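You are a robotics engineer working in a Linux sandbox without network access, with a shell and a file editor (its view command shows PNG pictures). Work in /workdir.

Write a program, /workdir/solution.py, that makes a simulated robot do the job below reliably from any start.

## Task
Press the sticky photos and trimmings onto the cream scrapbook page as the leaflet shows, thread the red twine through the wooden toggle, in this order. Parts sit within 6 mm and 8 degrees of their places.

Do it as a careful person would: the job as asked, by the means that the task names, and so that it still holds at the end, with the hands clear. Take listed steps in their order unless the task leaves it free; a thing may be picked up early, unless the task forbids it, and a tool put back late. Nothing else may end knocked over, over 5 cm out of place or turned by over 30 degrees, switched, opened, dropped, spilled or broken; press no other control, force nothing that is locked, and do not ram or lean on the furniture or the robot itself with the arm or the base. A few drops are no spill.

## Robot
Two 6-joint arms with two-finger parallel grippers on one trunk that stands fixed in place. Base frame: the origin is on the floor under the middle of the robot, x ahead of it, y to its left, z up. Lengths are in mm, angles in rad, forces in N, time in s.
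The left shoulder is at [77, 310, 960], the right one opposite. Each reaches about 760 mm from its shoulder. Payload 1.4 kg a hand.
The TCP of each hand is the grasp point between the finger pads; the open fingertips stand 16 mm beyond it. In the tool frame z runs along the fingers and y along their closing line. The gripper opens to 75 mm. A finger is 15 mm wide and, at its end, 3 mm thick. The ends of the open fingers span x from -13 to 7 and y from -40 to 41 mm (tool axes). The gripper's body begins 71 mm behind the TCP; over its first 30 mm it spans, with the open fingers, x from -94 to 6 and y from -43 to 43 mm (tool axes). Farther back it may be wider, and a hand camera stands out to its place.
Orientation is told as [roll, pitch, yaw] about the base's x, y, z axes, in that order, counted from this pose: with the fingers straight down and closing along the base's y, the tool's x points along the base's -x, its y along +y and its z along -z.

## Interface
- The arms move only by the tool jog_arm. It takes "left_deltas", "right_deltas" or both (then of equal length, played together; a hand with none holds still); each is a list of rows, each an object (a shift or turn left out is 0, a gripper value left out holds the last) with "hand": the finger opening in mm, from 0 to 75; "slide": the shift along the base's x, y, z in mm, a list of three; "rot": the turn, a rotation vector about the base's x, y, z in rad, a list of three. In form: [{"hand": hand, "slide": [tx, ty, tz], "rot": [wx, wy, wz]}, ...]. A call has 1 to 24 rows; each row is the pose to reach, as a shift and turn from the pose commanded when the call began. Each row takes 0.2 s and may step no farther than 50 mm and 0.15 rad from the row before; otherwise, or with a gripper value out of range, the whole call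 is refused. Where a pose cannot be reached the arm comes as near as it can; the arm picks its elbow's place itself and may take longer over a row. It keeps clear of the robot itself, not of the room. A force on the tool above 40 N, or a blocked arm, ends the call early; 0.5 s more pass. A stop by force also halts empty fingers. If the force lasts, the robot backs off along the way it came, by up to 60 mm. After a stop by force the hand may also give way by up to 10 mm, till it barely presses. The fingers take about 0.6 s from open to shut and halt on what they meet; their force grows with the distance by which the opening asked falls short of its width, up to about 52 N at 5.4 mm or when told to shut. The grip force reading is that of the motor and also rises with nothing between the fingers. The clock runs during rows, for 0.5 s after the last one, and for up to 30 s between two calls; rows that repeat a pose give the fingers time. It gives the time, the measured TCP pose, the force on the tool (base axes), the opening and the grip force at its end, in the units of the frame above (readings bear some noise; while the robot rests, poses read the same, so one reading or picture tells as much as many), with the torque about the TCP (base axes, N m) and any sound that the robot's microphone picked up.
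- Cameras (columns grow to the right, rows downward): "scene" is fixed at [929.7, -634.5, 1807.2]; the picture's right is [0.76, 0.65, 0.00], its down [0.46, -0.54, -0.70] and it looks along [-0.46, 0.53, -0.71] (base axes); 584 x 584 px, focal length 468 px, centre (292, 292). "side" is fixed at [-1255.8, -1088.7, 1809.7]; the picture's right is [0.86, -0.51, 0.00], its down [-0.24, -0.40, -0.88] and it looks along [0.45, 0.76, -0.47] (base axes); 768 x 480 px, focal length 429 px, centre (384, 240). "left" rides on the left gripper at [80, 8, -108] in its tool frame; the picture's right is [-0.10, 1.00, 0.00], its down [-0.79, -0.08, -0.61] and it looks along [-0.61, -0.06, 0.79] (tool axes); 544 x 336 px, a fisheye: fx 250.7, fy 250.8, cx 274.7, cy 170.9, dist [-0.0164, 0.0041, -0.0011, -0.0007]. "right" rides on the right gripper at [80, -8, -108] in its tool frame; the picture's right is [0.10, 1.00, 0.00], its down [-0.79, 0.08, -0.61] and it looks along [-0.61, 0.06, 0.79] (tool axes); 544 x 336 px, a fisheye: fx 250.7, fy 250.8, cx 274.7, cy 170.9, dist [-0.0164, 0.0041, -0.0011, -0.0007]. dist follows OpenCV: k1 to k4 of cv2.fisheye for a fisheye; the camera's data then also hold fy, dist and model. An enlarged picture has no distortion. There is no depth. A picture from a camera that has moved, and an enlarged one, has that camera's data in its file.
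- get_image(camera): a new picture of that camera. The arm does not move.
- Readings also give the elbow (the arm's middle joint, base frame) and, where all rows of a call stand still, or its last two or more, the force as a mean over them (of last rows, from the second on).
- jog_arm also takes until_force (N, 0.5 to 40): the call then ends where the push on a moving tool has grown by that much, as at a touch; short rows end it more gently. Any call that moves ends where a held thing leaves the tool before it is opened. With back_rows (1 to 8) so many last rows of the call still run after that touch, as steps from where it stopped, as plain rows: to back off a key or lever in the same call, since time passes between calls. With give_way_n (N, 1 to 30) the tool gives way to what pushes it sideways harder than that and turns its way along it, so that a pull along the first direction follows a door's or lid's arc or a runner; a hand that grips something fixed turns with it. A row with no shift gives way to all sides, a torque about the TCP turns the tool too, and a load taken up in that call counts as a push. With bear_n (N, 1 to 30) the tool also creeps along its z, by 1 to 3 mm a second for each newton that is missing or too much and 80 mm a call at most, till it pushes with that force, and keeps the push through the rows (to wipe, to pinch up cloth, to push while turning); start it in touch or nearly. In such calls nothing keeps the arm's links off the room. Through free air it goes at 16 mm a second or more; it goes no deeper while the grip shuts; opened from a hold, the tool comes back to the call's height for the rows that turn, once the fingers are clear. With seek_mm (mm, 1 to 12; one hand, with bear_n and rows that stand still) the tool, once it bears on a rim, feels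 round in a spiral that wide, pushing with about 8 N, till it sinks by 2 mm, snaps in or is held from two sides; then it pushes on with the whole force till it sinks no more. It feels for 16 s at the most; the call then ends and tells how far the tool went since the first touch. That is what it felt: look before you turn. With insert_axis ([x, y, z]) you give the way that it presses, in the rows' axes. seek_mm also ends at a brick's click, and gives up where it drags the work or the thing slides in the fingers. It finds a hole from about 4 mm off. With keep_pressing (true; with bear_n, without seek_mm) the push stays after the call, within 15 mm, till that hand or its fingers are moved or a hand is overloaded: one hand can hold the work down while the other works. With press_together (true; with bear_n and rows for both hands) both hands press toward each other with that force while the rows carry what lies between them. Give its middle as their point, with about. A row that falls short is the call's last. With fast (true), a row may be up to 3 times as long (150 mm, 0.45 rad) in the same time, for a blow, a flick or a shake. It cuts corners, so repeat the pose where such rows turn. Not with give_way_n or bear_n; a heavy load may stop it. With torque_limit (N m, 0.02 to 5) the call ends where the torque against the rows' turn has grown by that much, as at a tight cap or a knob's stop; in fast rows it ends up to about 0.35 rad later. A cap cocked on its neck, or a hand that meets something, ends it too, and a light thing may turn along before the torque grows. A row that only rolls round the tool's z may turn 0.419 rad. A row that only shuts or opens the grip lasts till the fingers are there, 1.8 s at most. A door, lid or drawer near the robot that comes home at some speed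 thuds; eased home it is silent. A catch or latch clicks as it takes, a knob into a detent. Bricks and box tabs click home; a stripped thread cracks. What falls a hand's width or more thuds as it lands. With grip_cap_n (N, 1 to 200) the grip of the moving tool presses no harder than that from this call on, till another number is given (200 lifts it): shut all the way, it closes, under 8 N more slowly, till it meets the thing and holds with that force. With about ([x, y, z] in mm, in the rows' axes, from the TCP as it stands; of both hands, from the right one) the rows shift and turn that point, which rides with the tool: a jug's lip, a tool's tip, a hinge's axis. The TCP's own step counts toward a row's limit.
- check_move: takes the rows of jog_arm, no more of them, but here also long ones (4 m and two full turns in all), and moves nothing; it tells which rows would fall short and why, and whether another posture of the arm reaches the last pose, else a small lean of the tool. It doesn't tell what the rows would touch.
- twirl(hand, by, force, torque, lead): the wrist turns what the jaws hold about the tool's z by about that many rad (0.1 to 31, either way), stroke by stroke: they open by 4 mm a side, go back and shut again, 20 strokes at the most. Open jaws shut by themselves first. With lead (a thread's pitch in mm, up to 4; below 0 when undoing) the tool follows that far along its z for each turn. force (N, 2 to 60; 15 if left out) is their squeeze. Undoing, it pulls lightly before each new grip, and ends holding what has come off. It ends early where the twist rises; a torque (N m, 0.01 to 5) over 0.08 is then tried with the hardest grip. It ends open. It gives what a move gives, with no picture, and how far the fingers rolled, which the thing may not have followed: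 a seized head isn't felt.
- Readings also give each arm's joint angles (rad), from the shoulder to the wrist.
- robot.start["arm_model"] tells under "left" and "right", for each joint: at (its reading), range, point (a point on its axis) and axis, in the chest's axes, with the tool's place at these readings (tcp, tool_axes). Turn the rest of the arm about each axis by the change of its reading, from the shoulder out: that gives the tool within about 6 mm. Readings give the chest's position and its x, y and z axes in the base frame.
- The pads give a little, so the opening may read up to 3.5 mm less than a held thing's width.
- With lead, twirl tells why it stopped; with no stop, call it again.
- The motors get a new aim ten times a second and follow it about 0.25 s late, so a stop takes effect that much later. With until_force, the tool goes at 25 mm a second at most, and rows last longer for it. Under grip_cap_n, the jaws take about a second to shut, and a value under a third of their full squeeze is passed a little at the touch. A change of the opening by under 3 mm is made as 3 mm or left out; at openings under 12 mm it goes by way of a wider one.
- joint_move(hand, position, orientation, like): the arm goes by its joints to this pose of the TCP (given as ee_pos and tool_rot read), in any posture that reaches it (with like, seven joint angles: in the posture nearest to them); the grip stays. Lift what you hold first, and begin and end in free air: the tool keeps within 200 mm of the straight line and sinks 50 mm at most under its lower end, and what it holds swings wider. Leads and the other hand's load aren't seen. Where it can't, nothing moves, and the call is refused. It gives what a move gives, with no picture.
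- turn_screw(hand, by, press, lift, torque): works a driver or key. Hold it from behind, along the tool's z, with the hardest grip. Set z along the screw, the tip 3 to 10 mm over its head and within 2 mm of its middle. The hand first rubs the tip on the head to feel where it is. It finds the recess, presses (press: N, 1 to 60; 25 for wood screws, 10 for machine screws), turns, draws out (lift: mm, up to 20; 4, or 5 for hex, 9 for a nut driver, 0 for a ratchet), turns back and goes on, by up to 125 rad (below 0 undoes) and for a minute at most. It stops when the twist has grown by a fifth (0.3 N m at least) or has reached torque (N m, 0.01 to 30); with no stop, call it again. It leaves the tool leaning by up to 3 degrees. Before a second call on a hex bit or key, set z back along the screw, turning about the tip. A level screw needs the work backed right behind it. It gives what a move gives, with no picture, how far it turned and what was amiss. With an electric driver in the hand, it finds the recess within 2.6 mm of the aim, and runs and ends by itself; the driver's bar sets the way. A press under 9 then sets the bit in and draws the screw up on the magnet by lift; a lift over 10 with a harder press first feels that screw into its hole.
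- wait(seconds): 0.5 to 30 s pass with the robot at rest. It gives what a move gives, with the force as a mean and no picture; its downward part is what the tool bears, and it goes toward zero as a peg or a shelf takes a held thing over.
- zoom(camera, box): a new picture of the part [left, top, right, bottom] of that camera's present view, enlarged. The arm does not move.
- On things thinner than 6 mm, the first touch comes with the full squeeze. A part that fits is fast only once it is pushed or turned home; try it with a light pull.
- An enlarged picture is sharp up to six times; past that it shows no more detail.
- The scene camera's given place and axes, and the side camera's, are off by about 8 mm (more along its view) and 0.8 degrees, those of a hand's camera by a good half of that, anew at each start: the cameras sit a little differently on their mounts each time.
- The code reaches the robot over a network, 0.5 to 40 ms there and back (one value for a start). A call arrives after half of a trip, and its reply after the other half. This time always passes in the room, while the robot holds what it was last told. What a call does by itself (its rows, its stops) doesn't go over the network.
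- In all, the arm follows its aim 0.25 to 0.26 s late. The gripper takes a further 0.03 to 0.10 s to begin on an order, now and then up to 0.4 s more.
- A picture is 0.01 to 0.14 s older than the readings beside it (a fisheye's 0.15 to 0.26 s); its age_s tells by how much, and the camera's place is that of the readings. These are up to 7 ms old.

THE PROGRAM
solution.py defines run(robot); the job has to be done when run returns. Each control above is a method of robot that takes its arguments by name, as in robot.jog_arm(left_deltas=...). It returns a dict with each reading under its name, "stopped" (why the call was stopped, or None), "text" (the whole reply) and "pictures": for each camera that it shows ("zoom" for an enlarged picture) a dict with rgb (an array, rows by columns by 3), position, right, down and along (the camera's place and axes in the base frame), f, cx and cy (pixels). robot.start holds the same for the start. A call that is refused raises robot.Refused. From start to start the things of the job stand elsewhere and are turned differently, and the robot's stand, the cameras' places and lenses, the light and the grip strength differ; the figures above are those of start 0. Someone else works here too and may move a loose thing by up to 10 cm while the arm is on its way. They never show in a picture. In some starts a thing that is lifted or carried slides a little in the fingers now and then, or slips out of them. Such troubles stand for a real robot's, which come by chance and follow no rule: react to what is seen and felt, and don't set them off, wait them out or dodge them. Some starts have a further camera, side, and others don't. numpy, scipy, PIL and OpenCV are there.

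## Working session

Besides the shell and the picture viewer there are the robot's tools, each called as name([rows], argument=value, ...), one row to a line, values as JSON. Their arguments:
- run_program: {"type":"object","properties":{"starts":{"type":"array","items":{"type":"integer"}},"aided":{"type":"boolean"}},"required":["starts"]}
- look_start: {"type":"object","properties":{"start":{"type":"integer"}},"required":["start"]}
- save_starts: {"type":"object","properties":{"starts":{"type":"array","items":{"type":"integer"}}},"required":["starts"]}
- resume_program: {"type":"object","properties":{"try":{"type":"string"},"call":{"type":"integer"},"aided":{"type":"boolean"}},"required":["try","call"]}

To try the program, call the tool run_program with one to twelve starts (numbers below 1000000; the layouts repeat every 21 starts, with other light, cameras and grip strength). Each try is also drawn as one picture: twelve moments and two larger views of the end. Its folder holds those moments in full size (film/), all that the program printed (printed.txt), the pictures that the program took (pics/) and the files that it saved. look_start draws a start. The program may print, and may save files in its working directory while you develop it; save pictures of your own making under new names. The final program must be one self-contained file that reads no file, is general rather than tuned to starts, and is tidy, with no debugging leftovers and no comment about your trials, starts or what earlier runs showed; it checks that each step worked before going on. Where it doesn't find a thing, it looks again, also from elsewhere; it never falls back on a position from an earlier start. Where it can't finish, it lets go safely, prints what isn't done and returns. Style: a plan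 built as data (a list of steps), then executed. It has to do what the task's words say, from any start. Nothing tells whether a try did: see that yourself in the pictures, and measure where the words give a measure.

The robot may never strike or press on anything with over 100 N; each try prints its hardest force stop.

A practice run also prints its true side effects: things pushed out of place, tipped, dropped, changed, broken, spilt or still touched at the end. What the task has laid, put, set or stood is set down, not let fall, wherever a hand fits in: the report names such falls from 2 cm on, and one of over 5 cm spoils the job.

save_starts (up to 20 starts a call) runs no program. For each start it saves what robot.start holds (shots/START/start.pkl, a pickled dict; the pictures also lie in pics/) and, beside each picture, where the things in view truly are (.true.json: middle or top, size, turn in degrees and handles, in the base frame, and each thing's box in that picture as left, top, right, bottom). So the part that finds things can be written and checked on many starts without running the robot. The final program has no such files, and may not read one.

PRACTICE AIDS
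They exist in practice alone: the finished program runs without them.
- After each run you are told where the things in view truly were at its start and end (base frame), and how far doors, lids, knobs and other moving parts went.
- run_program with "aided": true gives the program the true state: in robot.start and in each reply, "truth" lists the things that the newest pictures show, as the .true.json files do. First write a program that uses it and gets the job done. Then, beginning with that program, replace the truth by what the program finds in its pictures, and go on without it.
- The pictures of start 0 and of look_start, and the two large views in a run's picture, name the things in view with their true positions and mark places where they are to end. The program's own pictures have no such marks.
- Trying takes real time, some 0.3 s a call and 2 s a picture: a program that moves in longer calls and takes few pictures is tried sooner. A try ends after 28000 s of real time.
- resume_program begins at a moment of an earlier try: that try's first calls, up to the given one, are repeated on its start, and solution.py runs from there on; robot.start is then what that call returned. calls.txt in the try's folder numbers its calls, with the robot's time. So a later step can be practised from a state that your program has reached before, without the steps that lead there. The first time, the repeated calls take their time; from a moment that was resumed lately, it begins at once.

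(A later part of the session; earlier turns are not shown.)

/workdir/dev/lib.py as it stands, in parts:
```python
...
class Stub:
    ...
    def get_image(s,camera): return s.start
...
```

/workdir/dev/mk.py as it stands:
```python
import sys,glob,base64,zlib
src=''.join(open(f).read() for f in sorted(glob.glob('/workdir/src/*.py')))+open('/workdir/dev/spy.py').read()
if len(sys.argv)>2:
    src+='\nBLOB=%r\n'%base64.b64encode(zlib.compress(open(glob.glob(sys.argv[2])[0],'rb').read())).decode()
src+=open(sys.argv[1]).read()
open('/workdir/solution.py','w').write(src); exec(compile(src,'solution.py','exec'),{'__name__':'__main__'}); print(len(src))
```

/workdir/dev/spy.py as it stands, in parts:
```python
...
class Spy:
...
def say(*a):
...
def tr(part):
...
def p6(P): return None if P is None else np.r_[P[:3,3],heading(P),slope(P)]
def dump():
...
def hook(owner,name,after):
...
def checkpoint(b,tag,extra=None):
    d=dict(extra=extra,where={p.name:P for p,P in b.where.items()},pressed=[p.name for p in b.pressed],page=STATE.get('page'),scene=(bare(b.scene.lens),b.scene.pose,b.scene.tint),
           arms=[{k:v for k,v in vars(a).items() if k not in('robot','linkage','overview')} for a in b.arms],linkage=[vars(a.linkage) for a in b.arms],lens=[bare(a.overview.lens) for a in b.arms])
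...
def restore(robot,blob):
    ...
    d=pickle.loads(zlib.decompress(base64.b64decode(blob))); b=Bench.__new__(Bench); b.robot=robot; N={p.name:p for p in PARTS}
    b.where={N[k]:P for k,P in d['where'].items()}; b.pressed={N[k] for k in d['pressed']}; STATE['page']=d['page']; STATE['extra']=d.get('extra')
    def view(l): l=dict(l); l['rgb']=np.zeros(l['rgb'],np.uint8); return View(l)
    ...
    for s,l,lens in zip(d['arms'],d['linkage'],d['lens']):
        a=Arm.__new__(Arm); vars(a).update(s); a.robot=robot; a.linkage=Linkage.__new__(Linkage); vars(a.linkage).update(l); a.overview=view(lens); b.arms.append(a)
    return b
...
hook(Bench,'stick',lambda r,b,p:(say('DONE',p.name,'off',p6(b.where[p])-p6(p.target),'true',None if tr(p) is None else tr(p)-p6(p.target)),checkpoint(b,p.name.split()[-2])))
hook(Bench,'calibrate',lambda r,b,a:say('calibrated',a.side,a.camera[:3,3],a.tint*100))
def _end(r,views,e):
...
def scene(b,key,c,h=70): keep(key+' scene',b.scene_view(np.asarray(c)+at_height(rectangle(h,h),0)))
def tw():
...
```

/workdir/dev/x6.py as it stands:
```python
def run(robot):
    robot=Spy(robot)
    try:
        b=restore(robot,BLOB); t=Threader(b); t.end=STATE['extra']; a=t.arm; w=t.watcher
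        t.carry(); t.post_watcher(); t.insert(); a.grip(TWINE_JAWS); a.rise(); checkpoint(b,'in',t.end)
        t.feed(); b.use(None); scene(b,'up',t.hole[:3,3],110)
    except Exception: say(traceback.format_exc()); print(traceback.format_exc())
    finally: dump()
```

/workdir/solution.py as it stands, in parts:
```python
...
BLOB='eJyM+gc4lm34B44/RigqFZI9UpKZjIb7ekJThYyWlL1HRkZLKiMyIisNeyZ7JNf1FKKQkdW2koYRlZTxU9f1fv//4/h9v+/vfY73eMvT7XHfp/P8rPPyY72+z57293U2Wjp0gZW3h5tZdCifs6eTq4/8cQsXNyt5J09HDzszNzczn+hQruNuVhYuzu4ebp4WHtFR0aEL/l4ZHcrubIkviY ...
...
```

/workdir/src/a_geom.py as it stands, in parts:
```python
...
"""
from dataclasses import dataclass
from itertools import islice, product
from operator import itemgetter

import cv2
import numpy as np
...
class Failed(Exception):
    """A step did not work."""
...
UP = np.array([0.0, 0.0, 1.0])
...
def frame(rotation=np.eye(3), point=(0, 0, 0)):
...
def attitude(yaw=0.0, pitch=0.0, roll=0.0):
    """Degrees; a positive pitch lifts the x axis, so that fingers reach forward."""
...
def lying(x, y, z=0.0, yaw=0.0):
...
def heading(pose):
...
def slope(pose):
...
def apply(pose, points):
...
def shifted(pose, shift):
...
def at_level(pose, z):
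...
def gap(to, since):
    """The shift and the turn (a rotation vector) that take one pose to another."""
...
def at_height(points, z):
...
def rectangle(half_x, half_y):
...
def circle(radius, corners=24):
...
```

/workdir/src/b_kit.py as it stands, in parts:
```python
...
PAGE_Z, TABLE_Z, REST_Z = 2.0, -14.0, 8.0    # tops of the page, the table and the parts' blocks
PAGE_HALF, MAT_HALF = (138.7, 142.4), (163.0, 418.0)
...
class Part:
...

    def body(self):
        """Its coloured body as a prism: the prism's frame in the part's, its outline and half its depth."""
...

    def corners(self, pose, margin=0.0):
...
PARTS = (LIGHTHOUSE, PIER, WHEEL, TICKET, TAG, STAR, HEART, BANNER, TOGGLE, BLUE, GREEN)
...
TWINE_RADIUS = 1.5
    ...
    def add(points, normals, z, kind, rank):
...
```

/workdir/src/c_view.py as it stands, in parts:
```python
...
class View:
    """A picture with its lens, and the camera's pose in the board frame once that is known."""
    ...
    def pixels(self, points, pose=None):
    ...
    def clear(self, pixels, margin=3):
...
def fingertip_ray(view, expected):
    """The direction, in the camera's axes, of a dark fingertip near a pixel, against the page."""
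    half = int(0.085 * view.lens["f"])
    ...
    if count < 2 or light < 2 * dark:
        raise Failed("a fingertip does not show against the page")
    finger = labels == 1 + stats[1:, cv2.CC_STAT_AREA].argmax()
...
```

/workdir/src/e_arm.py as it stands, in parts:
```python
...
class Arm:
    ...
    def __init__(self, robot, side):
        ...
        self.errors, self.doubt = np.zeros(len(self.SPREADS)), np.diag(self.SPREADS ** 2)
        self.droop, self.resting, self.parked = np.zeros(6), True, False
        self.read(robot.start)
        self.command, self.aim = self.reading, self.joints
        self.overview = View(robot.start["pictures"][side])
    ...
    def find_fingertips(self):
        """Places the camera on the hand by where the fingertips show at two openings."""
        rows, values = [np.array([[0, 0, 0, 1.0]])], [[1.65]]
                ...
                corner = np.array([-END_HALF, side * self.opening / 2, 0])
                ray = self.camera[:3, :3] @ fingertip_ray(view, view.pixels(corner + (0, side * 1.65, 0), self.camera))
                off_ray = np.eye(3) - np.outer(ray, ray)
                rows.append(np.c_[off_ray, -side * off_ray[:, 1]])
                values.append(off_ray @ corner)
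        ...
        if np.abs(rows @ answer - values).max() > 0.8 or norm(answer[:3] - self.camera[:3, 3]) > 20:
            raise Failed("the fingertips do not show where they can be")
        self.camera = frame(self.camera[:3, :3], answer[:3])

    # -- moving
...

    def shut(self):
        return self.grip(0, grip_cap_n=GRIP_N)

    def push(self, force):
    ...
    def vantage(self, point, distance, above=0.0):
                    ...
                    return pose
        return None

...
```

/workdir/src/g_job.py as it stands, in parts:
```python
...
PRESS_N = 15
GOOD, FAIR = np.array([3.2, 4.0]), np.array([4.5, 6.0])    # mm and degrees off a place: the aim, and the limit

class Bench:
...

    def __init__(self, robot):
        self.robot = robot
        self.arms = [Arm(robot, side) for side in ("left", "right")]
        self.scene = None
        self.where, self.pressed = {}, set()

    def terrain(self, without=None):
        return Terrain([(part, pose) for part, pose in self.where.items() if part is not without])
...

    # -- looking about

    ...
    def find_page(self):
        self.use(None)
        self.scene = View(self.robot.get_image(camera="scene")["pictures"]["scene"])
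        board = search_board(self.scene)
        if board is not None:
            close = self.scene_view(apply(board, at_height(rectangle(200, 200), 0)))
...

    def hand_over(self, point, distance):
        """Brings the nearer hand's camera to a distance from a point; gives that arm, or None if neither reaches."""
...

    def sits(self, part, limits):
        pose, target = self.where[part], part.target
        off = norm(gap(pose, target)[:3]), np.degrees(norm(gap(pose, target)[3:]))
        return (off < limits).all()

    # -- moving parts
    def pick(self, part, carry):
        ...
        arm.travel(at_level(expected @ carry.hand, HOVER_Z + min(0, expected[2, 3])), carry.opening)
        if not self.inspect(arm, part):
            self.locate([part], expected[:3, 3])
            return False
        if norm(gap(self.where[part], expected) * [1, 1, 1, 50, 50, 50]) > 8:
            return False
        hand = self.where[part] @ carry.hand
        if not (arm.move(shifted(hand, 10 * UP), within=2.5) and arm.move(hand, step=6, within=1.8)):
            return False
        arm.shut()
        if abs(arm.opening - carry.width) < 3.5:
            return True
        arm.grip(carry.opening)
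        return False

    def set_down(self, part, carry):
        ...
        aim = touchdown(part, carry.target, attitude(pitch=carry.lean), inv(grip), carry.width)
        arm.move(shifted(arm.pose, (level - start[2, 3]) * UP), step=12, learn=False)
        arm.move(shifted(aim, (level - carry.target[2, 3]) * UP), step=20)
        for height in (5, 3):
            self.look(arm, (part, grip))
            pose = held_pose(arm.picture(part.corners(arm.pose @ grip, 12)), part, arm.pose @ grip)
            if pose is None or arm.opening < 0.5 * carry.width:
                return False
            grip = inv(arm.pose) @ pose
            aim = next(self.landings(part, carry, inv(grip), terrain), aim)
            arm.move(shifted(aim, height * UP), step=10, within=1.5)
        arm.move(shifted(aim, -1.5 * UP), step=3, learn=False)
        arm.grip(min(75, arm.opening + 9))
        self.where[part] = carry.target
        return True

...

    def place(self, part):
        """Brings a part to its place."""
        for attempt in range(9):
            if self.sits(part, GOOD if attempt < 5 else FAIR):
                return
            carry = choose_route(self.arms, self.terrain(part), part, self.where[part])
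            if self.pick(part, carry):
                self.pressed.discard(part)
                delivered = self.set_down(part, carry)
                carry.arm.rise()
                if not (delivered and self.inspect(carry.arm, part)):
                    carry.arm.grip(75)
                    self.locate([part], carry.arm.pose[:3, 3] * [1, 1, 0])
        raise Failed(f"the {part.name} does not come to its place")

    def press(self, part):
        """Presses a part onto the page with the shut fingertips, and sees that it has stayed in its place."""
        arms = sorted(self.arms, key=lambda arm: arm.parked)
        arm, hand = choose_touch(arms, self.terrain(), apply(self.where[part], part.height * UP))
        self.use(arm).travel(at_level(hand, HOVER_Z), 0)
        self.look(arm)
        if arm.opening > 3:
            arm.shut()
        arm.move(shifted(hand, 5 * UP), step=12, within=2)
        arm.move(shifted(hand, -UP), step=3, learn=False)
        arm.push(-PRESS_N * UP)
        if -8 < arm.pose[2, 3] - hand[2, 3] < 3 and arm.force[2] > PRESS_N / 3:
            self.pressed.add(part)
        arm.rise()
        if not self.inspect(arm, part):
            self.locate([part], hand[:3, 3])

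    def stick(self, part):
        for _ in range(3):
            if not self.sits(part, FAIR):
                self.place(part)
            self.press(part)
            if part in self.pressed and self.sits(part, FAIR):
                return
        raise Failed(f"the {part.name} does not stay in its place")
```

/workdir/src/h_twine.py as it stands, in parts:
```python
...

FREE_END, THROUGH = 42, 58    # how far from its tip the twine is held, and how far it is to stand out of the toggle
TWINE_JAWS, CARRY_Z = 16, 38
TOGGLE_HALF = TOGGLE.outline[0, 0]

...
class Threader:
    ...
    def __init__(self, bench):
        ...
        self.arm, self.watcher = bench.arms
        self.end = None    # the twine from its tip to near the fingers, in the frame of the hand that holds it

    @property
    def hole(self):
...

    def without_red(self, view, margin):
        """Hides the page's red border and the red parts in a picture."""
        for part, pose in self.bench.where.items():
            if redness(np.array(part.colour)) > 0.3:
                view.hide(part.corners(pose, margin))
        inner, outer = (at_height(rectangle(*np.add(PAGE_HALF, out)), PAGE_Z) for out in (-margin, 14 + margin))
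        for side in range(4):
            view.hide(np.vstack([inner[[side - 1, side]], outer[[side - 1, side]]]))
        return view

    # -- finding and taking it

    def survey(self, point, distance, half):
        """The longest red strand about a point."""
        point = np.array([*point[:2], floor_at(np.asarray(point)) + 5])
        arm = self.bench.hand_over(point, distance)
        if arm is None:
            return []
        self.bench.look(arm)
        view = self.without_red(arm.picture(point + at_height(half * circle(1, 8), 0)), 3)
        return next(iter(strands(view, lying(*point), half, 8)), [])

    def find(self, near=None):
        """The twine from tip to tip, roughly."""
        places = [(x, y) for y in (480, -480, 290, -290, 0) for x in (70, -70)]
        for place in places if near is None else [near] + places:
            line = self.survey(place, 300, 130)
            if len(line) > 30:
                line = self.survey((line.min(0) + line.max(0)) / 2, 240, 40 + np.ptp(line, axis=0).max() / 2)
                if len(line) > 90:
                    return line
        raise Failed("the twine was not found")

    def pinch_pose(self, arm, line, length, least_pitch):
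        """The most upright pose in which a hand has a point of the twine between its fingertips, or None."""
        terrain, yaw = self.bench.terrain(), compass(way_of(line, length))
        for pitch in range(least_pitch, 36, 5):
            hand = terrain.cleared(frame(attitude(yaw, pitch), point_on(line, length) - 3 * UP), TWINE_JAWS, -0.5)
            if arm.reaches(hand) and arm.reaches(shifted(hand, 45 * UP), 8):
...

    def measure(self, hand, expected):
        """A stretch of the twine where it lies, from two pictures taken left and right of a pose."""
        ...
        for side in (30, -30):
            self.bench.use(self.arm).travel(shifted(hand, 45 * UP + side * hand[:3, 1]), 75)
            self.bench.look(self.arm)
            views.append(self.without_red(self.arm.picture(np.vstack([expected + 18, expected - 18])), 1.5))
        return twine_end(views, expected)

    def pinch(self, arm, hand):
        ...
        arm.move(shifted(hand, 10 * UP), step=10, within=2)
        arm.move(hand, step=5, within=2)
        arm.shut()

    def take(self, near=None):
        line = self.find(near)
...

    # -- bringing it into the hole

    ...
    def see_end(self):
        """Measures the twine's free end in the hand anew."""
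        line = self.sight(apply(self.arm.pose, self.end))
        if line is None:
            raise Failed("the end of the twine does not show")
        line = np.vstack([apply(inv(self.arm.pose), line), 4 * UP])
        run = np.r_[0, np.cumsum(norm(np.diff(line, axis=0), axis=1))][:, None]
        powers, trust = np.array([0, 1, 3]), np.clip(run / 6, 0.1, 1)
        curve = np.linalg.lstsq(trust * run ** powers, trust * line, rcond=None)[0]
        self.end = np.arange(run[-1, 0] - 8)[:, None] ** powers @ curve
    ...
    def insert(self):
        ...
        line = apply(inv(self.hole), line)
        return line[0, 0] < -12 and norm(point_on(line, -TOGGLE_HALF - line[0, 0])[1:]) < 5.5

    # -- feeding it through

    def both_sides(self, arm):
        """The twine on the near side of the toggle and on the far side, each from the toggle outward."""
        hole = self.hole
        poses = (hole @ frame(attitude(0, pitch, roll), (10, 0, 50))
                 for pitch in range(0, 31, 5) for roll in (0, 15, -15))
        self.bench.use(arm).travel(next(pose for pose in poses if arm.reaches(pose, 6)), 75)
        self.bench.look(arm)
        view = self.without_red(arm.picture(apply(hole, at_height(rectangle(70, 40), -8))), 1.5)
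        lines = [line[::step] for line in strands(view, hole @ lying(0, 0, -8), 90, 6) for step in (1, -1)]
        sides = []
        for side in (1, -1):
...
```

```bash
cd /workdir && for r in 010 011 012 013 014 015 016 017 018 019; do echo "-- $r"; grep -n -i "name=\|name,\|push\|nudge" runs/$r*/solution.py | tail -4 | cut -c1-200; grep -i "push\|nudge\|lift\|wait" -A1 runs/$r*/printed.txt | head -12 | cut -c1-220; done
```

```text
-- 010
562:            poses += [nudged(last, change * (k + 1) / count) for k in range(count)]
575:                way = [nudged(a, gap(b, a) * k / 10) for a, b in zip(poses, poses[1:25]) for k in range(11)]
602:            path.append(self.solve(nudged(start, change * (k + 1) / count), path[-1])[0])
617:    def push(self, force):
-- 011
562:            poses += [nudged(last, change * (k + 1) / count) for k in range(count)]
575:                way = [nudged(a, gap(b, a) * k / 10) for a, b in zip(poses, poses[1:25]) for k in range(11)]
602:            path.append(self.solve(nudged(start, change * (k + 1) / count), path[-1])[0])
617:    def push(self, force):
-- 012
574:            poses += [nudged(last, change * (k + 1) / count) for k in range(count)]
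587:                way = [nudged(a, gap(b, a) * k / 10) for a, b in zip(poses, poses[1:25]) for k in range(11)]
616:        path, spare = zip(*(self.solve(nudged(start, change * (k + 1) / count)) for k in range(count)))
633:    def push(self, force):
-- 013
616:        path, spare = zip(*(self.solve(nudged(start, change * (k + 1) / count)) for k in range(count)))
633:    def push(self, force):
691:def tr(name,page):
731:        a.push((0,0,-f)); say('push %d'%f)
28 lifted hand [ 100.4 -214.6   27.2] w 53.5 12.9 F [-0.4  0.9 -0.6] part [ 100. -215.   30.    0.    0.] {'t': 24.1}
81.98649978600548
--
52 lift again hand [19.5 -0.8 11.8] w 53.3 9.7 F [-0.6  0.3 -0.5] part [18. -1. 12.  0.  1.] {'t': 41.9}
55 set hand [24.6  0.5  4.9] w 53.3 9.7 F [-0.5 -0.1  0.6] part [24.  2.  7.  0.  1.] {'t': 42.9}
--
63 push 4 hand [23.   0.4  9.6] w 0.0 2.3 F [-0.4  0.1  4.9] part [24.  2.  5.  0.  0.] {'t': 53.9}
66 off hand [22.6  1.  36.1] w 71.8 None F [-0.4 -0.  -0.7] part [24.  2.  5.  0.  0.] {'taken': ''}
--
79 push 8 hand [21.9  1.2  9.2] w 0.0 14.9 F [-0.6 -0.3  7.7] part [27.  1.  5.  0.  0.] {'t': 73.5}
82 off hand [20.5  0.9 33.1] w 72.2 None F [ 0.1  0.2 -0.5] part [27.  1.  5.  0.  0.] {'taken': ''}
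--
-- 014
717:    for name,P,Q,pts,w,yaw in(('pier',lying(100,-215,8),lying(22,0,2),[20],72,0),('green',lying(-90,-205,8),lying(-112,0,2),[0],48,0)):
726:            a.move(shifted(G,(0,0,6)),within=1.5); t=tr(name,page); G=shifted(G,np.r_[Q[:2,3]-t[:2]+a.pose[:2,3]-G[:2,3],0])
732:            a.push((0,0,-f)); say('push %d'%f)
737:            if tr(name,page)[2]<7: 
-- 015
717:    for name,P,Q,pts,w,yaw in(('pier',lying(100,-215,8),lying(22,0,2),[20],72,0),('green',lying(-90,-205,8),lying(-112,0,2),[0],48,0)):
726:            a.move(shifted(G,(0,0,6)),within=1.5); t=tr(name,page); G=shifted(G,np.r_[Q[:2,3]-t[:2]+a.pose[:2,3]-G[:2,3],0])
732:            a.push((0,0,-f)); say('push %d'%f)
737:            if tr(name,page)[2]<7: 
35 push 8 [19.8 -1.8  8.8] 0.0 39.9 F [0.5 0.6 9.2] [19. -2.  5.  1.  0.] 
42 pull [18.8 -2.2 19.5] 53.3 11.4 F [ 2.2  1.5 -0.6] [18. -3. 19.  1.  0.] 
--
61 push 12 [22.   0.8  8.3] 0.0 40.0 F [-0.2 -0.2 11.7] [22.  1.  5.  1.  0.] 
69 pull [21.6  1.4 18.3] 53.3 12.6 F [-1.5 -1.  -0.7] [22.  1. 18.  1.  0.] 
--
82 push 16 [19.6  0.2  7.7] 0.0 40.4 F [ 1.1  1.1 16.6] [21.  0.  5.  1.  0.] 
94 pull [22.3  0.2 18.2] 53.1 11.9 F [ 1.1  0.2 -1.2] [21.  0. 15.  1.  0.] 
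--
113 push 22 [21.4  0.5  6.2] 0.0 7.5 F [ 1.4  0.7 21.5] [23.  1.  5.  1.  0.] 
121 pull [21.9  1.  18.2] 53.1 12.5 F [ 1.3  0.7 -0.6] [20.  0. 14.  1.  0.] 
--
-- 016
727:    name='green'
728:    def say(s): print(robot.n,s,a.pose[:3,3],a.opening,CALLS[-1][3].get('right_grip_force'),'F',a.force,tr(name,page),{k:v for k,v in extra().items() if k!='t'} or '',flush=True)
739:    a.push((0,0,-20)); say('push'); robot.wait(seconds=4); say('wait')
744:        a.move(shifted(T,(0,y,0)),learn=False); say('nudge %d'%(y-24))
-- 017
727:    name='green'
728:    def say(s): print(robot.n,s,a.pose[:3,3],a.opening,CALLS[-1][3].get('right_grip_force'),'F',a.force,tr(name,page),{k:v for k,v in extra().items() if k!='t'} or '',flush=True)
739:    a.push((0,0,-20)); say('push'); robot.wait(seconds=4); say('wait')
744:        a.move(shifted(T,(0,y,0)),learn=False); say('nudge %d'%(y-24))
37 push [-114.    -1.     8.8] 0.6 0.1 F [ 1.2  1.  18.8] [-110.   -1.    6.    0.    0.] 
38 wait [-114.    -1.     8.8] 0.6 0.0 F [ 1.2  1.  18.8] [-110.   -1.    6.    0.    0.] 
43 nudge -18 [-113.5  -19.1    3.6] 0.6 0.0 F [-2.3 -0.9  0.5] [-110.   -1.    6.    0.    0.] 
44 nudge -14 [-113.4  -17.4    4.1] 0.6 0.0 F [-1.4 -0.9 -0.2] [-110.    0.    6.    0.    0.] 
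45 nudge -10 [-112.7  -12.5    4. ] 0.6 0.1 F [-1.3 -0.7 -0.7] [-110.    5.    6.    1.    0.] 
46 nudge -6 [-112.2   -8.1    4.3] 0.6 0.0 F [-0.7 -1.4  0.3] [-110.    9.    6.    1.    0.] 
47 nudge -2 [-112.5   -4.3    3.9] 0.6 0.0 F [-1.3 -0.8  0.1] [-110.   13.    6.    1.    0.] 
48 nudge 2 [-111.8   -0.3    4.2] 0.6 0.0 F [-0.8 -1.4  0.7] [-109.   17.    6.    1.    0.] 
-- 018
733:    t=tr(name,page); T=hand_at(a,lying(t[0],t[1],9,-30),h=0)[0]
735:    a.push((0,0,-28)); say('push'); robot.wait(seconds=3); say('wait')
737:    nudge(36,1)
738:    t=tr(name,page); G=lying(t[0],t[1],2,t[3])@inv(P)@H
31 nudge 3 [ 11.3 -55.2   8.8] cmd [-2.3  0.3 -6.7] F [-0.8  1.3  0.9] [ 13. -89.   6.  -6.   0.] 
32 nudge 6 [ 11.8 -56.7   9. ] cmd [-3.  -1.6 -7. ] F [-1.7  1.8 -0.1] [ 13. -89.   6.  -6.   0.] 
33 nudge 9 [ 12.1 -58.7   8.9] cmd [-3.4 -2.8 -7. ] F [-1.4  1.   0.6] [ 13. -89.   6.  -6.   0.] 
34 nudge 12 [ 12.3 -60.3   9.1] cmd [-3.6 -4.1 -7.3] F [-0.9  1.4  1.3] [ 13. -89.   6.  -6.   0.] 
   STOP 43 jog_arm stopped in row 6 (left hand): the arm was blocked (hand on something outside); the commanded pose is now the measured one
43 push [ 13.9 -87.4  16. ] cmd [ -8.4   0.6 -19.4] F [-3.3  3.3 28.9] [ 13. -89.   5.  -6.   0.] 
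44 wait [ 13.9 -87.4  16. ] cmd [ -8.4   0.6 -19.4] F [-3.3  3.3 28.9] [ 13. -89.   6.  -6.   0.] 
55 nudge 3 [  13.9 -123.4   12.5] cmd [-3.2 -2.3 -3.9] F [ 1.5 -2.5 -0.1] [ 13. -88.   5.  -6.   0.] 
56 nudge 6 [  13.5 -120.8   12.3] cmd [-2.7 -1.7 -3.7] F [ 1.5 -3.5  0. ] [ 13. -88.   6.  -6.   0.] 
57 nudge 9 [  13.2 -119.9   12.6] cmd [-2.5  0.2 -3.9] F [ 2.  -3.1 -0.8] [ 13. -88.   6.  -6.   0.] 
58 nudge 12 [  12.  -116.5   11.9] cmd [-3.   2.3 -4.2] F [ 0.4 -2.2 -0.2] [ 13. -84.   5.  -7.   0.] 
71 held [ 15.3 -87.8   9.6] cmd [-10.1   5.7 -26.7] F [-1.5  1.1  2.6] [ 13. -87.   5.  -8.   0.] 
-- 019
750:    nudge(1)
751:    t=tr(name,page); T=lying(t[0],t[1],22,0)
753:    a.push((0,0,-18)); say('push'); robot.wait(seconds=2); say('wait')
755:    nudge(-1)
nudge [[ 1.4  2.   1.1  0.8 -0.1  1.2  1.7  0.4]
 [88.  88.  88.  88.  88.  88.  90.  93. ]] [-79.  93.  12.   0.   0.]
94 push [-78.9  94.3  22. ] cmd [-19.4  22.5 -42.8] F [ 0.  -0.5 18.9] [-79.  93.  12.   0.   0.] 
95 wait [-78.9  94.3  22. ] cmd [-19.4  22.5 -42.8] F [ 0.  -0.5 18.9] [-79.  93.  12.   0.   0.] 
nudge [[ 1.4 -0.4 -2.1 -2.3 -2.8 -2.9 -2.4 -2.5 -2.2]
 [93.  93.  93.  93.  93.  93.  93.  91.  89. ]] [-79.  89.  12.   0.   0.]
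```

```bash
cd /workdir && cat dev/lib.py | cut -c1-240; sed -n 1,3p runs/024_start4/progress.txt; ls -la --time-style=full-iso runs/024_start4/progress.txt runs/024_start5/progress.txt runs/024_start5/start.pkl runs/024_start4/start.pkl; tail -1 runs/024_start5/progress.txt; awk -F'real=' '{s+=$2} END {print s}' runs/024_start5/progress.txt; awk -F'real=' '{split($1,a," "); s[a[2]]+=$2; n[a[2]]++} END {for(k in s) print k,n[k],s[k]}' runs/024_start5/progress.txt
```

```text
import pickle,glob,sys,json,time,os
sys.path.insert(0,'/workdir/dev')
from replay import *
exec(''.join(open(f).read() for f in sorted(glob.glob('/workdir/src/*.py'))))
np.set_printoptions(precision=1,suppress=True,linewidth=190)
SPOT={'lighthouse':(100,310),'big':(100,215),'title':(5,270),'wooden':(-75,220),'blue':(-75,310),'pier':(100,-215),'yellow':(-5,-215),'pink':(40,-305),'fair':(115,-310),'journaling':(-90,-300),'green':(-90,-205)}
spot=lambda p:lying(*SPOT[p.name.split()[0]],8)
class Stub:
    def __init__(s,n):
        s.start=pickle.load(open(f'/workdir/shots/{n}/start.pkl','rb'))
        T={t['name']:t for f in glob.glob(f'/workdir/shots/{n}/pics/*true.json') for t in json.load(open(f))['things']}
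        s.page=np.array(T['wooden toggle']['centre'])+[75,-220,-18]
    def get_image(s,camera): return s.start
def logview(e):
    v=View(e[1]); v.pose=e[2]
    if e[3] is not None: v.hidden=e[3]
    return v
def logv(e):
    l=dict(e[1]); l['rgb']=cv2.imdecode(l['rgb'],1); v=View(l); v.pose=e[2]; h,w=v.rgb.shape[:2]
    v.hidden=np.unpackbits(e[3])[:h*w].reshape(h,w); v.tint=e[4]; return v
NAMED={p.name:p for p in PARTS}
1 jog_arm t=2.4 real=2.5
2 jog_arm t=3.5 real=1.1
3 get_image t=None real=1.5
-rw-r--r-- 1 agent agent   713 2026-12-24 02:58:52.251579956 +0000 runs/024_start4/progress.txt
-rw-r--r-- 1 agent agent  5306 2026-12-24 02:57:46.055913516 +0000 runs/024_start4/start.pkl
-rw-r--r-- 1 agent agent 19399 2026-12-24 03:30:50.663660871 +0000 runs/024_start5/progress.txt
-rw-r--r-- 1 agent agent  5306 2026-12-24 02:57:44.612109113 +0000 runs/024_start5/start.pkl
705 get_image t=None real=1.1
1946.1
get_image 93 140.1
wait 231 529.5
zoom 78 153.4
jog_arm 303 1123.1
```

```bash
cd /workdir && cp -r src src_bak1 && python - <<'E'
import re
def sub(f,a,b,n=1):
    s=open('src/'+f).read(); assert s.count(a)>=1,(f,a); open('src/'+f,'w').write(s.replace(a,b) if n==0 else s.replace(a,b,n))

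# ---- arm
sub('e_arm.py','''        self.droop, self.resting, self.parked = np.zeros(6), True, False
''','''        self.droop, self.resting, self.parked = np.zeros(6), True, False
        self.load = None    # while it holds something: the lowest points of that, in the hand's frame
''')
sub('e_arm.py','''    def shut(self):
        return self.grip(0, grip_cap_n=GRIP_N)
''','''    def shut(self, load=None):
        self.load = load
        self.grip(0, grip_cap_n=GRIP_N)

    def release(self):
        self.load = None
        self.grip(self.opening + 12)
''')

# ---- bench
s=open('src/g_job.py').read()
a=s.index('    def __init__(self, robot):'); b=s.index('    def terrain(')
s=s[:a]+'''    def __init__(self, robot):
        self.robot = robot
        self.arms = [Arm(robot, side) for side in ("left", "right")]
        self.scene = View(robot.start["pictures"]["scene"])
        self.where = {}    # the pose in which each part was last seen

'''+s[b:]
a=s.index('    # -- looking about'); b=s.index('    def hand_over(')
s=s[:a]+'''    def let_go(self, arm):
        """Sets down what a hand holds, right where it is, and lifts the hand clear."""
        if arm.load is not None:
            points = apply(arm.pose, arm.load)
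            drop = (points[:, 2] - self.terrain().under(points)).min()
            with suppress(Failed):
                arm.move(shifted(arm.pose, -max(drop, 0) * UP), step=6)
            arm.release()
        with suppress(Failed):
            arm.rise()

    # -- looking about

    def scene_view(self, around):
        view = View(self.robot.zoom(camera="scene", box=self.scene.box(around))["pictures"]["zoom"])
        view.pose, view.tint = self.scene.pose, self.scene.tint
        return view

    def find_page(self):
        """Finds the board with the scene camera, or else with any other."""
        self.use(None)
        for camera in sorted(self.robot.start["pictures"], key=lambda camera: camera != "scene"):
            view = View(self.robot.get_image(camera=camera)["pictures"][camera])
            board = search_board(view)
            if board is not None:
                box = view.box(apply(board, at_height(rectangle(200, 200), 0)))
                view = View(self.robot.zoom(camera=camera, box=box)["pictures"]["zoom"])
                board = fit_board(view, board)
            if board is not None:
                view.measure_tint()
                self.scene.pose, self.scene.tint = view.pose @ inv(view.told) @ self.scene.told, view.tint
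                for arm in self.arms:
                    arm.board = board
                return
        raise Failed("the page is not in sight")

    def calibrate(self, arm):
        """Finds a hand's fingertips in its camera, and the hand over the page."""
        for x, y, distance in ((0, 0, 270), (-30, 30, 250), (-30, -30, 290)):
            pose = arm.vantage(np.array([x, y, PAGE_Z]), distance)
            if pose is not None:
                self.use(arm).travel(pose)
                if arm.find_fingertips() and self.look(arm).located:
                    return
        raise Failed(f"the {arm.side} hand's camera does not make out its fingertips and the page")

'''+s[b:]
s=s.replace('''    def sits(self, part, limits):
        pose, target = self.where[part], part.target
        off = norm(gap(pose, target)[:3]), np.degrees(norm(gap(pose, target)[3:]))
        return (off < limits).all()
''','''    def keep_track(self, arm, part):
        """Measures where a part lies, and searches for it if it has gone; False in that case."""
        if arm is not None and self.inspect(arm, part):
            return True
        self.locate([part], self.where[part][:3, 3])
        return False
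''')
s=s.replace('''        if not self.inspect(arm, part):
            self.locate([part], expected[:3, 3])
            return False
        if norm(gap(self.where[part], expected) * [1, 1, 1, 50, 50, 50]) > 8:
            return False
''','''        if not self.keep_track(arm, part) or norm(gap(self.where[part], expected) * [1, 1, 1, 50, 50, 50]) > 8:
            return False
''')
s=s.replace('''        arm.shut()
        if abs(arm.opening - carry.width) < 3.5:
            return True
        arm.grip(carry.opening)
        return False
''','''        arm.shut(part.corners(inv(carry.hand)))
        return abs(arm.opening - carry.width) < 3.5
''')
s=s.replace('''        arm.grip(min(75, arm.opening + 9))
        self.where[part] = carry.target
''','''        arm.release()
        self.where[part] = carry.target
''')
a=s.index('    def place(self, part):')
s=s[:a]+'''    def place(self, part):
        """Brings a part to its place."""
        for attempt in range(9):
            if part.sits(self.where[part], GOOD if attempt < 5 else FAIR):
                return
            carry = choose_route(self.arms, self.terrain(part), part, self.where[part])
            picked = self.pick(part, carry)
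            delivered = picked and self.set_down(part, carry)
            self.let_go(carry.arm)
            if picked and not (delivered and self.inspect(carry.arm, part)):
                self.locate([part], carry.arm.pose[:3, 3])
        raise Failed(f"the {part.name} does not come to its place")

    def press(self, part):
        """Presses a part onto the page with the shut fingertips; False if they did not bear on it."""
        arms = sorted(self.arms, key=lambda arm: arm.parked)
        arm, hand = choose_touch(arms, self.terrain(), apply(self.where[part], part.height * UP))
        self.use(arm).travel(at_level(hand, HOVER_Z), 0)
        self.look(arm)
        if arm.opening > 3:
            arm.shut()
        arm.move(shifted(hand, 5 * UP), step=12, within=2)
        arm.move(shifted(hand, -UP), step=3, learn=False)
        arm.push(-PRESS_N * UP)
        borne = -8 < arm.pose[2, 3] - hand[2, 3] < 3 and arm.force[2] > PRESS_N / 3
        arm.rise()
        return self.keep_track(arm, part) and borne

    def stick(self, part):
        """Brings a part to its place, presses it on, and sees that it has stayed there."""
        for _ in range(3):
            if not part.sits(self.where[part], FAIR):
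                self.place(part)
            if self.press(part) and part.sits(self.where[part], FAIR):
                return
        raise Failed(f"the {part.name} does not stay in its place")

    def review(self):
        """Looks over the whole page with the hands clear, and puts right what has left its place."""
        for part in PARTS * 2:
            if part is PARTS[0] or not all(arm.parked for arm in self.arms):
                self.use(None)
                view = self.scene_view(at_height(rectangle(*PAGE_HALF), PAGE_Z))
            pose = resting_pose(view, part, self.where[part], {part.place[2]})
            if pose is None or not part.sits(pose, FAIR):
                self.keep_track(self.hand_over(self.where[part][:3, 3], 170), part)
                if not part.sits(self.where[part], FAIR):
                    self.stick(part)
'''
s=s.replace('''        for part in PARTS * 2:
            if part is PARTS[0] or not all(arm.parked for arm in self.arms):
                self.use(None)
                view = self.scene_view(at_height(rectangle(*PAGE_HALF), PAGE_Z))
            pose =''','''        self.use(None)
        view = self.scene_view(at_height(rectangle(*PAGE_HALF), PAGE_Z))
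        for part in PARTS:
            pose =''')
open('src/g_job.py','w').write(s)

sub('b_kit.py','''    def body(self):''','''    def sits(self, pose, limits):
        """Whether a pose is within so many mm and degrees of its place."""
        off = gap(pose, self.target)
        return norm(off[:3]) < limits[0] and np.degrees(norm(off[3:])) < limits[1]

    def body(self):''')
sub('g_job.py','GOOD, FAIR = np.array([3.2, 4.0]), np.array([4.5, 6.0])    #','GOOD, FAIR = (3.2, 4.0), (4.5, 6.0)    #')
sub('a_geom.py','from dataclasses import dataclass\n','from contextlib import suppress\nfrom dataclasses import dataclass\n')
sub('a_geom.py','from operator import itemgetter\n','from operator import itemgetter\nfrom typing import Callable\n')

# fingertips: report instead of raising
sub('e_arm.py','''        """Places the camera on the hand by where the fingertips show at two openings."""''','''        """Places the camera on the hand by where the fingertips show at two openings; False if they do not."""''')
sub('e_arm.py','''                ray = self.camera[:3, :3] @ fingertip_ray(view, view.pixels(corner + (0, side * 1.65, 0), self.camera))
                off_ray = np.eye(3) - np.outer(ray, ray)
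''','''                ray = fingertip_ray(view, view.pixels(corner + (0, side * 1.65, 0), self.camera))
                if ray is None:
                    return False
                off_ray = np.eye(3) - np.outer(self.camera[:3, :3] @ ray, self.camera[:3, :3] @ ray)
''')
sub('e_arm.py','''            raise Failed("the fingertips do not show where they can be")
        self.camera = frame(self.camera[:3, :3], answer[:3])
''','''            return False
        self.camera = frame(self.camera[:3, :3], answer[:3])
        return True
''')
sub('c_view.py','''        raise Failed("a fingertip does not show against the page")''','''        return None''')
sub('c_view.py','''of a dark fingertip near a pixel, against the page."""''','''of a dark fingertip near a pixel, against the page; or None."""''')
E
cat > dev/t27.py <<'E'
exec(open('dev/lib.py').read())
for n in (0,1,5,7,15,17):
    s=Stub(n)
    for cam,p in s.start['pictures'].items():
        v=View(p); t=time.time(); b=search_board(v)
        b2=None if b is None else fit_board(v,b)
        print(n,cam,None if b is None else np.r_[b[:3,3]-s.page,heading(b)],None if b2 is None else np.r_[b2[:3,3]-s.page,heading(b2)])
E
python dev/t27.py
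```

```text
0 scene [13. -8. 26.  0.] [ 9.4 -2.7 15.2 -0.1]
0 right None None
0 left [-11. -26. -34.   0.] [-22.5  -1.6 -20.4  -2.1]
0 side None None
1 scene [  7. -18.   6.   0.] [  9.4 -20.9   6.9  -0.9]
1 right [-11.   6. -14.   5.] [ -6.9   4.3 -17.9   4.1]
1 left [  7.  18. -14.   0.] [  3.6  20.7 -13.7  -0.4]
1 side [-17. -24.   6.   0.] [-24.2 -36.   14.2   0.2]
5 scene [-3.  2.  6.  0.] [ -2.3 -11.6   9.6  -0.1]
5 right [-9.  8.  6.  5.] [-2.9 -0.2  4.8 -0.2]
5 left [  45. -190. -154.  -10.] None
5 side [-9.  2. 26.  0.] [-12.3  -2.1  31.9  -0.4]
7 scene [ -7. -10.   6.   0.] [ -8.2 -11.1   5.   -0.3]
7 right [ 11.  -4. -14.   0.] [ 7.  -7.2 -6.3 -0.2]
7 left [ 47. -16. -34.   0.] [22.2 26.  -8.5  2.3]
7 side [-31. -22.  26.   0.] [-34.5 -19.2  22.7   0.9]
15 scene [  9. -30.   6.   0.] [  6.8 -29.2  -8.3  -0. ]
15 right [ -9. -12.   6.   5.] [-3.2  0.  -3.6  1.4]
15 left [-15.   6. -14.   5.] [-11.2  11.7 -10.4   3. ]
15 side [-15. -24.   6.   0.] [-16.4 -20.2  -0.5   0.4]
17 scene [-19. -20. -14.   0.] [-19.1 -24.8 -16.4   1. ]
17 right [  5. -14. -14.   0.] [  3.1 -11.5  -3.7   0.5]
17 left [-19.  -2.   6.  -5.] [-11.1 -10.9  -4.3  -2.7]
17 side [-13.  -2.   6.   0.] [-20.4  -6.5  11.6   0.3]
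```

```bash
cd /workdir && python - <<'E'
def sub(f,a,b):
    s=open('src/'+f).read(); assert s.count(a)==1,(f,a,s.count(a)); open('src/'+f,'w').write(s.replace(a,b))
sub('e_arm.py','''        self.load = None    # while it holds something: the lowest points of that, in the hand's frame
''','''        self.load, self.gripped = None, 0.0    # points of what it has taken, in the hand's frame, and its width
''')
sub('e_arm.py','''        self.load = load
        self.grip(0, grip_cap_n=GRIP_N)
''','''        self.grip(0, grip_cap_n=GRIP_N)
        self.load, self.gripped = load, self.opening

    @property
    def holds(self):
        return self.load is not None and self.opening > self.gripped / 2 - 2
''')
sub('g_job.py','''        if arm.load is not None:
            points = apply(arm.pose, arm.load)
            drop = (points[:, 2] - self.terrain().under(points)).min()
            with suppress(Failed):
                arm.move(shifted(arm.pose, -max(drop, 0) * UP), step=6)
            arm.release()
''','''        if arm.holds:
            points = apply(arm.pose, arm.load)
            drop = (points[:, 2] - self.terrain().under(points)).min()
            with suppress(Failed):
                arm.move(shifted(arm.pose, -max(drop, 0) * UP), step=6)
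        if arm.load is not None:
            arm.release()
''')
sub('g_job.py','''        arm.move(shifted(arm.pose, (level - start[2, 3]) * UP), step=12, learn=False)
        arm.move(shifted(aim, (level - carry.target[2, 3]) * UP), step=20)
        for height in (5, 3):
            self.look(arm, (part, grip))
            pose = held_pose(arm.picture(part.corners(arm.pose @ grip, 12)), part, arm.pose @ grip)
            if pose is None or arm.opening < 0.5 * carry.width:
                return False
''','''        arm.move(shifted(arm.pose, (level - start[2, 3]) * UP), step=12, learn=False)
        if arm.holds:
            arm.move(shifted(aim, (level - carry.target[2, 3]) * UP), step=20)
        for height in (5, 3):
            self.look(arm, (part, grip))
            pose = held_pose(arm.picture(part.corners(arm.pose @ grip, 12)), part, arm.pose @ grip)
            if pose is None or not arm.holds:
                return False
''')

s=open('src/h_twine.py').read()
s=s.replace('''FREE_END, THROUGH = 42, 58    # how far from its tip the twine is held, and how far it is to stand out of the toggle
TWINE_JAWS, CARRY_Z = 16, 38
''','''FREE_END = 42     # how far from its tip the twine is held
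THROUGH = 36      # how much of it has to show between the toggle and the page's printed frame
STROKES = 2       # how often at least it is pushed on after that
TWINE_JAWS, CARRY_Z = 16, 38
''').replace("how often at least it is pushed on after that","how often at least it is pushed on once its tip is through")
s=s.replace('''        self.end = None    # the twine from its tip to near the fingers, in the frame of the hand that holds it
''','''        self.end = None    # the twine from its tip to near the fingers, in the frame of the hand that holds it
        self.strokes = 0
''')
a=s.index('    def without_red('); b=s.index('    def pinch_pose(')
s=s[:a]+'''    def without_red(self, view, margin):
        """Hides the page's red frame and the red parts in a picture."""
        for part, pose in self.bench.where.items():
            if redness(np.array(part.colour)) > 0.3:
                view.hide(part.corners(pose, margin))
        inner, outer = (at_height(rectangle(*np.add(PAGE_HALF, out)), PAGE_Z) for out in (-9 - margin, 14 + margin))
        for side in range(4):
            view.hide(np.vstack([inner[[side - 1, side]], outer[[side - 1, side]]]))
        return view

    # -- finding and taking it

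    def survey(self, point, distance, half):
        """The red strands about a point, the longest first, and the picture that shows them."""
        point = np.array([*point[:2], floor_at(np.asarray(point)) + 5])
        arm = self.bench.hand_over(point, distance)
        if arm is None:
            return [], None
        self.bench.look(arm)
        view = self.without_red(arm.picture(point + at_height(half * circle(1, 8), 0)), 3)
        return [line for line in strands(view, lying(*point), half, 8) if len(line) > 30], view

    def find_ends(self):
        """Stretches of the twine that run from one of its tips inward, roughly."""
        places = [(x, y) for y in (480, -480, 290, -290, 0) for x in (70, -70)]
        for place in places if self.end is None else [self.arm.pose[:2, 3]] + places:
            lines, _ = self.survey(place, 300, 130)
            if lines:
                low, high = lines[0].min(0), lines[0].max(0)
                lines, view = self.survey((low + high) / 2, 240, 40 + max(60, (high - low).max() / 2))
                ends = [line[::step][:FREE_END + 12] for line in lines if len(line) > 65 for step in (1, -1)]
                yield from sorted((end for end in ends if view.clear(view.pixels(point_on(end, -10)))), key=self.detour)

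    def detour(self, end):
        """How much turning and carrying it takes to bring an end of the twine to the toggle."""
        return abs(compass(end[-1] - end[0])) + 0.5 * norm(end[0] - self.hole[:3, 3])

'''+s[b:]
s=s.replace('''        """The most upright pose in which a hand has a point of the twine between its fingertips, or None."""
''','''        """The most upright pose in which a hand has a point of the twine between its fingertips, or None."""
''')
s=s.replace('''        arm.move(hand, step=5, within=2)
        arm.shut()
''','''        arm.move(hand, step=5, within=2)
        arm.shut(finger_ends(0))
''')
a=s.index('    def take('); b=s.index('    # -- bringing it into the hole')
s=s[:a]+'''    def take(self):
        """Pinches the twine behind one of its tips."""
        for end in self.find_ends():
            arms = sorted(self.bench.arms, key=lambda arm: arm.distance(end.mean(0)))
            hand = self.pinch_pose(arms[0], end, FREE_END, 15)
            end = None if hand is None else self.measure(arms[0], hand, end)
            hand = None if end is None or len(end) < FREE_END - 8 else self.pinch_pose(arms[0], end, FREE_END, 15)
            if hand is not None:
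                self.arm, self.watcher = arms
                self.pinch(self.arm, hand)
                self.end, self.strokes = apply(inv(self.arm.pose), end[:FREE_END - 8]), 0
                return
        raise Failed("no end of the twine is in sight and in reach")

'''+s[b:]
s=s.replace('''    def measure(self, hand, expected):''','''    def measure(self, arm, hand, expected):''')
s=s.replace('''            self.bench.use(self.arm).travel(shifted(hand, 45 * UP + side * hand[:3, 1]), 75)
            self.bench.look(self.arm)
            views.append(self.without_red(self.arm.picture(np.vstack([expected + 18, expected - 18])), 1.5))
''','''            self.bench.use(arm).travel(shifted(hand, 45 * UP + side * hand[:3, 1]), 75)
            self.bench.look(arm)
            views.append(self.without_red(arm.picture(np.vstack([expected + 18, expected - 18])), 1.5))
''')
s=s.replace('''        """Measures the twine's free end in the hand anew."""
        line = self.sight(apply(self.arm.pose, self.end))
        if line is None:
            raise Failed("the end of the twine does not show")
        line = np.vstack([apply(inv(self.arm.pose), line), 4 * UP])
''','''        """Measures the twine's free end in the hand anew."""
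        line = self.sight(apply(self.arm.pose, self.end))
        if line is None:
            raise Failed("the end of the twine does not show")
        line = np.vstack([apply(inv(self.arm.pose), line), 4 * UP])
        if len(line) < 15 or norm(np.cross(line[-1] - line[-2], way_of(line[:-1], len(line)))) > 9:
            raise Failed("the twine is not in the fingers")
''')
s=s.replace('''        return line[0, 0] < -12 and norm(point_on(line, -TOGGLE_HALF - line[0, 0])[1:]) < 5.5
''','''        return line[0, 0] < -12 and norm(point_on(line, -TOGGLE_HALF - line[0, 0])[1:]) < 5.5

    def pass_through(self):
        """Carries the twine to the toggle, and lets go of it once its tip is seen on the far side."""
        self.carry()
        self.post_watcher()
        for _ in range(3):
            if self.insert():
                self.arm.release()
                self.arm.rise()
                return
            self.arm.move(self.bench.terrain().cleared(self.pose_for(self.arm.pose[:3, :3], -18), 4, 1), step=4)
        raise Failed("the twine's tip does not go through the toggle")
''')
a=s.index('    def both_sides(')
s=s[:a]+'''    def leaving(self, lines, side):
        """Of some lines, the longest that leaves the toggle on one side, from there on."""
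        hole = self.hole @ lying(0, 0, -8)
        start = apply(hole, (side * 8, 0, 0))
        runs = [line[norm(line - start, axis=1).argmin():] for strand in lines for line in (strand, strand[::-1])]
        runs = [run for run in runs
                if len(run) > 6 and norm(run[0] - start) < 11 and side * way_of(run, 0) @ hole[:3, 0] > 0.4]
        return resampled(np.vstack([apply(hole, (side * TOGGLE_HALF, 0, 0)), max(runs, key=len)[3:]])) if runs else []

    def both_sides(self, arm):
        """The twine on the near side of the toggle and on the far side, each from the toggle outward."""
        hole = self.hole
        poses = (hole @ frame(attitude(0, pitch, roll), (10, 0, 50))
                 for pitch in range(0, 31, 5) for roll in (0, 15, -15))
        for pose in islice((pose for pose in poses if arm.reaches(pose, 6)), 3):
            self.bench.use(arm).travel(pose, 75)
            self.bench.look(arm)
            view = self.without_red(arm.picture(apply(hole, at_height(rectangle(70, 40), -8))), 1.5)
            lines = strands(view, hole @ lying(0, 0, -8), 90, 6)
            near, far = self.leaving(lines, 1), self.leaving(lines, -1)
            if len(near) > 20 and len(far):
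                return near, far
        raise Failed("the twine does not run through the toggle")

    def feed(self):
        """Pushes the twine on through the toggle, stroke by stroke."""
        arm = min(self.bench.arms, key=lambda arm: arm.distance(self.hole[:3, 3]))
        while True:
            near, far = self.both_sides(arm)
            if self.strokes >= STROKES and len(far) >= THROUGH:
                return
            near[:, 2] = PAGE_Z + TWINE_RADIUS
            options = (self.pinch_pose(arm, near, length, 5) for length in range(40, 23, -2))
            hand = next((hand for hand in options if hand is not None and hand[2, 3] < PAGE_Z + 2), None)
            if hand is None or self.strokes > STROKES + 3:
                raise Failed("the twine cannot be pushed on through the toggle")
            self.pinch(arm, hand)
            level = frame(attitude(-heading(hand)) @ hand[:3, :3])
            arm.move(self.hole @ shifted(level, (TOGGLE_HALF + 12 + 0.3 * slope(hand), 0, -5)), step=3)
            arm.release()
            self.strokes += 1
'''
open('src/h_twine.py','w').write(s)

open('src/i_run.py','w').write('''

# ---------------------------------------------------------------- the plan

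TRIES = 3    # how often a step may fail before the job is given up


@dataclass(frozen=True, eq=False)
class Step:
    """An action that checks its own result, and raises if it did not work."""
    aim: str
    action: Callable
    arguments: tuple = ()
    back: int = 0    # how many steps before it have to be done again if it fails


def build_plan(bench):
    threader = Threader(bench)
    return [
        Step("find the page", bench.find_page),
        Step("find the parts", bench.locate, (PARTS,)),
        *(Step(f"gauge the {arm.side} hand", bench.calibrate, (arm,)) for arm in reversed(bench.arms)),
        *(Step(f"press the {part.name} onto the page", bench.stick, (part,)) for part in PARTS),
        Step("check the page before threading", bench.review),
        Step("take the twine", threader.take),
        Step("put the twine's tip through the toggle", threader.pass_through, back=1),
        Step("feed the twine through the toggle", threader.feed, back=2),
        Step("check the finished page", bench.review),
        Step("check the twine", threader.feed, back=4),
        Step("take the hands away", bench.use, (None,)),
    ]


def run(robot):
    bench = Bench(robot)
    plan, failures, index = build_plan(bench), Counter(), 0
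    while index < len(plan):
        step = plan[index]
        try:
            step.action(*step.arguments)
            index += 1
        except Exception as trouble:    # whatever it was, nothing may stay in the hands
            print(f"Could not {step.aim}: {trouble}")
            for arm in bench.arms:
                bench.let_go(arm)
            failures[step] += 1
            if failures[step] == TRIES:
                with suppress(Failed):
                    bench.use(None)
                print("Not done:", "; ".join(step.aim for step in plan[index:]))
                return
            index -= step.back
    print("The page is finished and the twine is threaded.")
''')
sub('a_geom.py','from contextlib import suppress\n','from collections import Counter\nfrom contextlib import suppress\n')

s=open('dev/spy.py').read()
s=s.replace("pressed=[p.name for p in b.pressed],","").replace(" b.pressed={N[k] for k in d['pressed']};","")
s=s.replace("a=Arm.__new__(Arm); vars(a).update(s);","a=Arm.__new__(Arm); a.load,a.gripped=None,0; vars(a).update(s);")
s=s.replace("hook(Bench,'calibrate'","hook(Bench,'review',lambda r,b:(say('REVIEWED',[ (p.name.split()[-2],(tr(p)-p6(p.target))[[0,1,3,4]]) for p in PARTS if tr(p) is not None]),checkpoint(b,'review')))\nhook(Threader,'take',lambda r,t:(say('took',t.arm.side,p6(t.arm.pose),t.end[[0,-1]].ravel(),tw()),checkpoint(t.bench,'took',t.end)))\nhook(Threader,'pass_through',lambda r,t:checkpoint(t.bench,'in',t.end))\nhook(Bench,'calibrate'")
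s+='''
_print=print
def print(*a):
    _print(*a); say('PRINT',*a)
    if str(a[0]).startswith('Could not'): say(traceback.format_exc())
_run=run
'''
open('dev/spy.py','w').write(s)
open('dev/full.py','w').write('''def run(robot):
    robot=Spy(robot)
    try: _run(robot)
    except Exception: say(traceback.format_exc())
    finally: dump()
''')
open('dev/x7.py','w').write('''def run(robot):
    robot=Spy(robot)
    global Bench,build_plan
    b=restore(robot,BLOB); bp=build_plan
    def plan(b):
        P=bp(b); i=[k for k,s in enumerate(P) if FROM in s.aim][0]
        t=P[-2].action.__self__; t.end=STATE['extra']
        return [Step('skip',lambda:None) if k<i and not(k>=len(P)-6 and FROM!='take the twine' and 0) else s for k,s in enumerate(P)]
    Bench=lambda r:b; build_plan=plan
    try: _run(robot)
    except Exception: say(traceback.format_exc())
    finally: dump()
''')
E
python dev/mk.py dev/full.py && awk 'length>120{print FILENAME": "FNR}' src/*.py; python -m pyflakes --version
```

```text
89803
src/b_kit.py: 74
src/d_twine.py: 48
src/f_plan.py: 82
src/f_plan.py: 89
python3.13: No module named pyflakes
```

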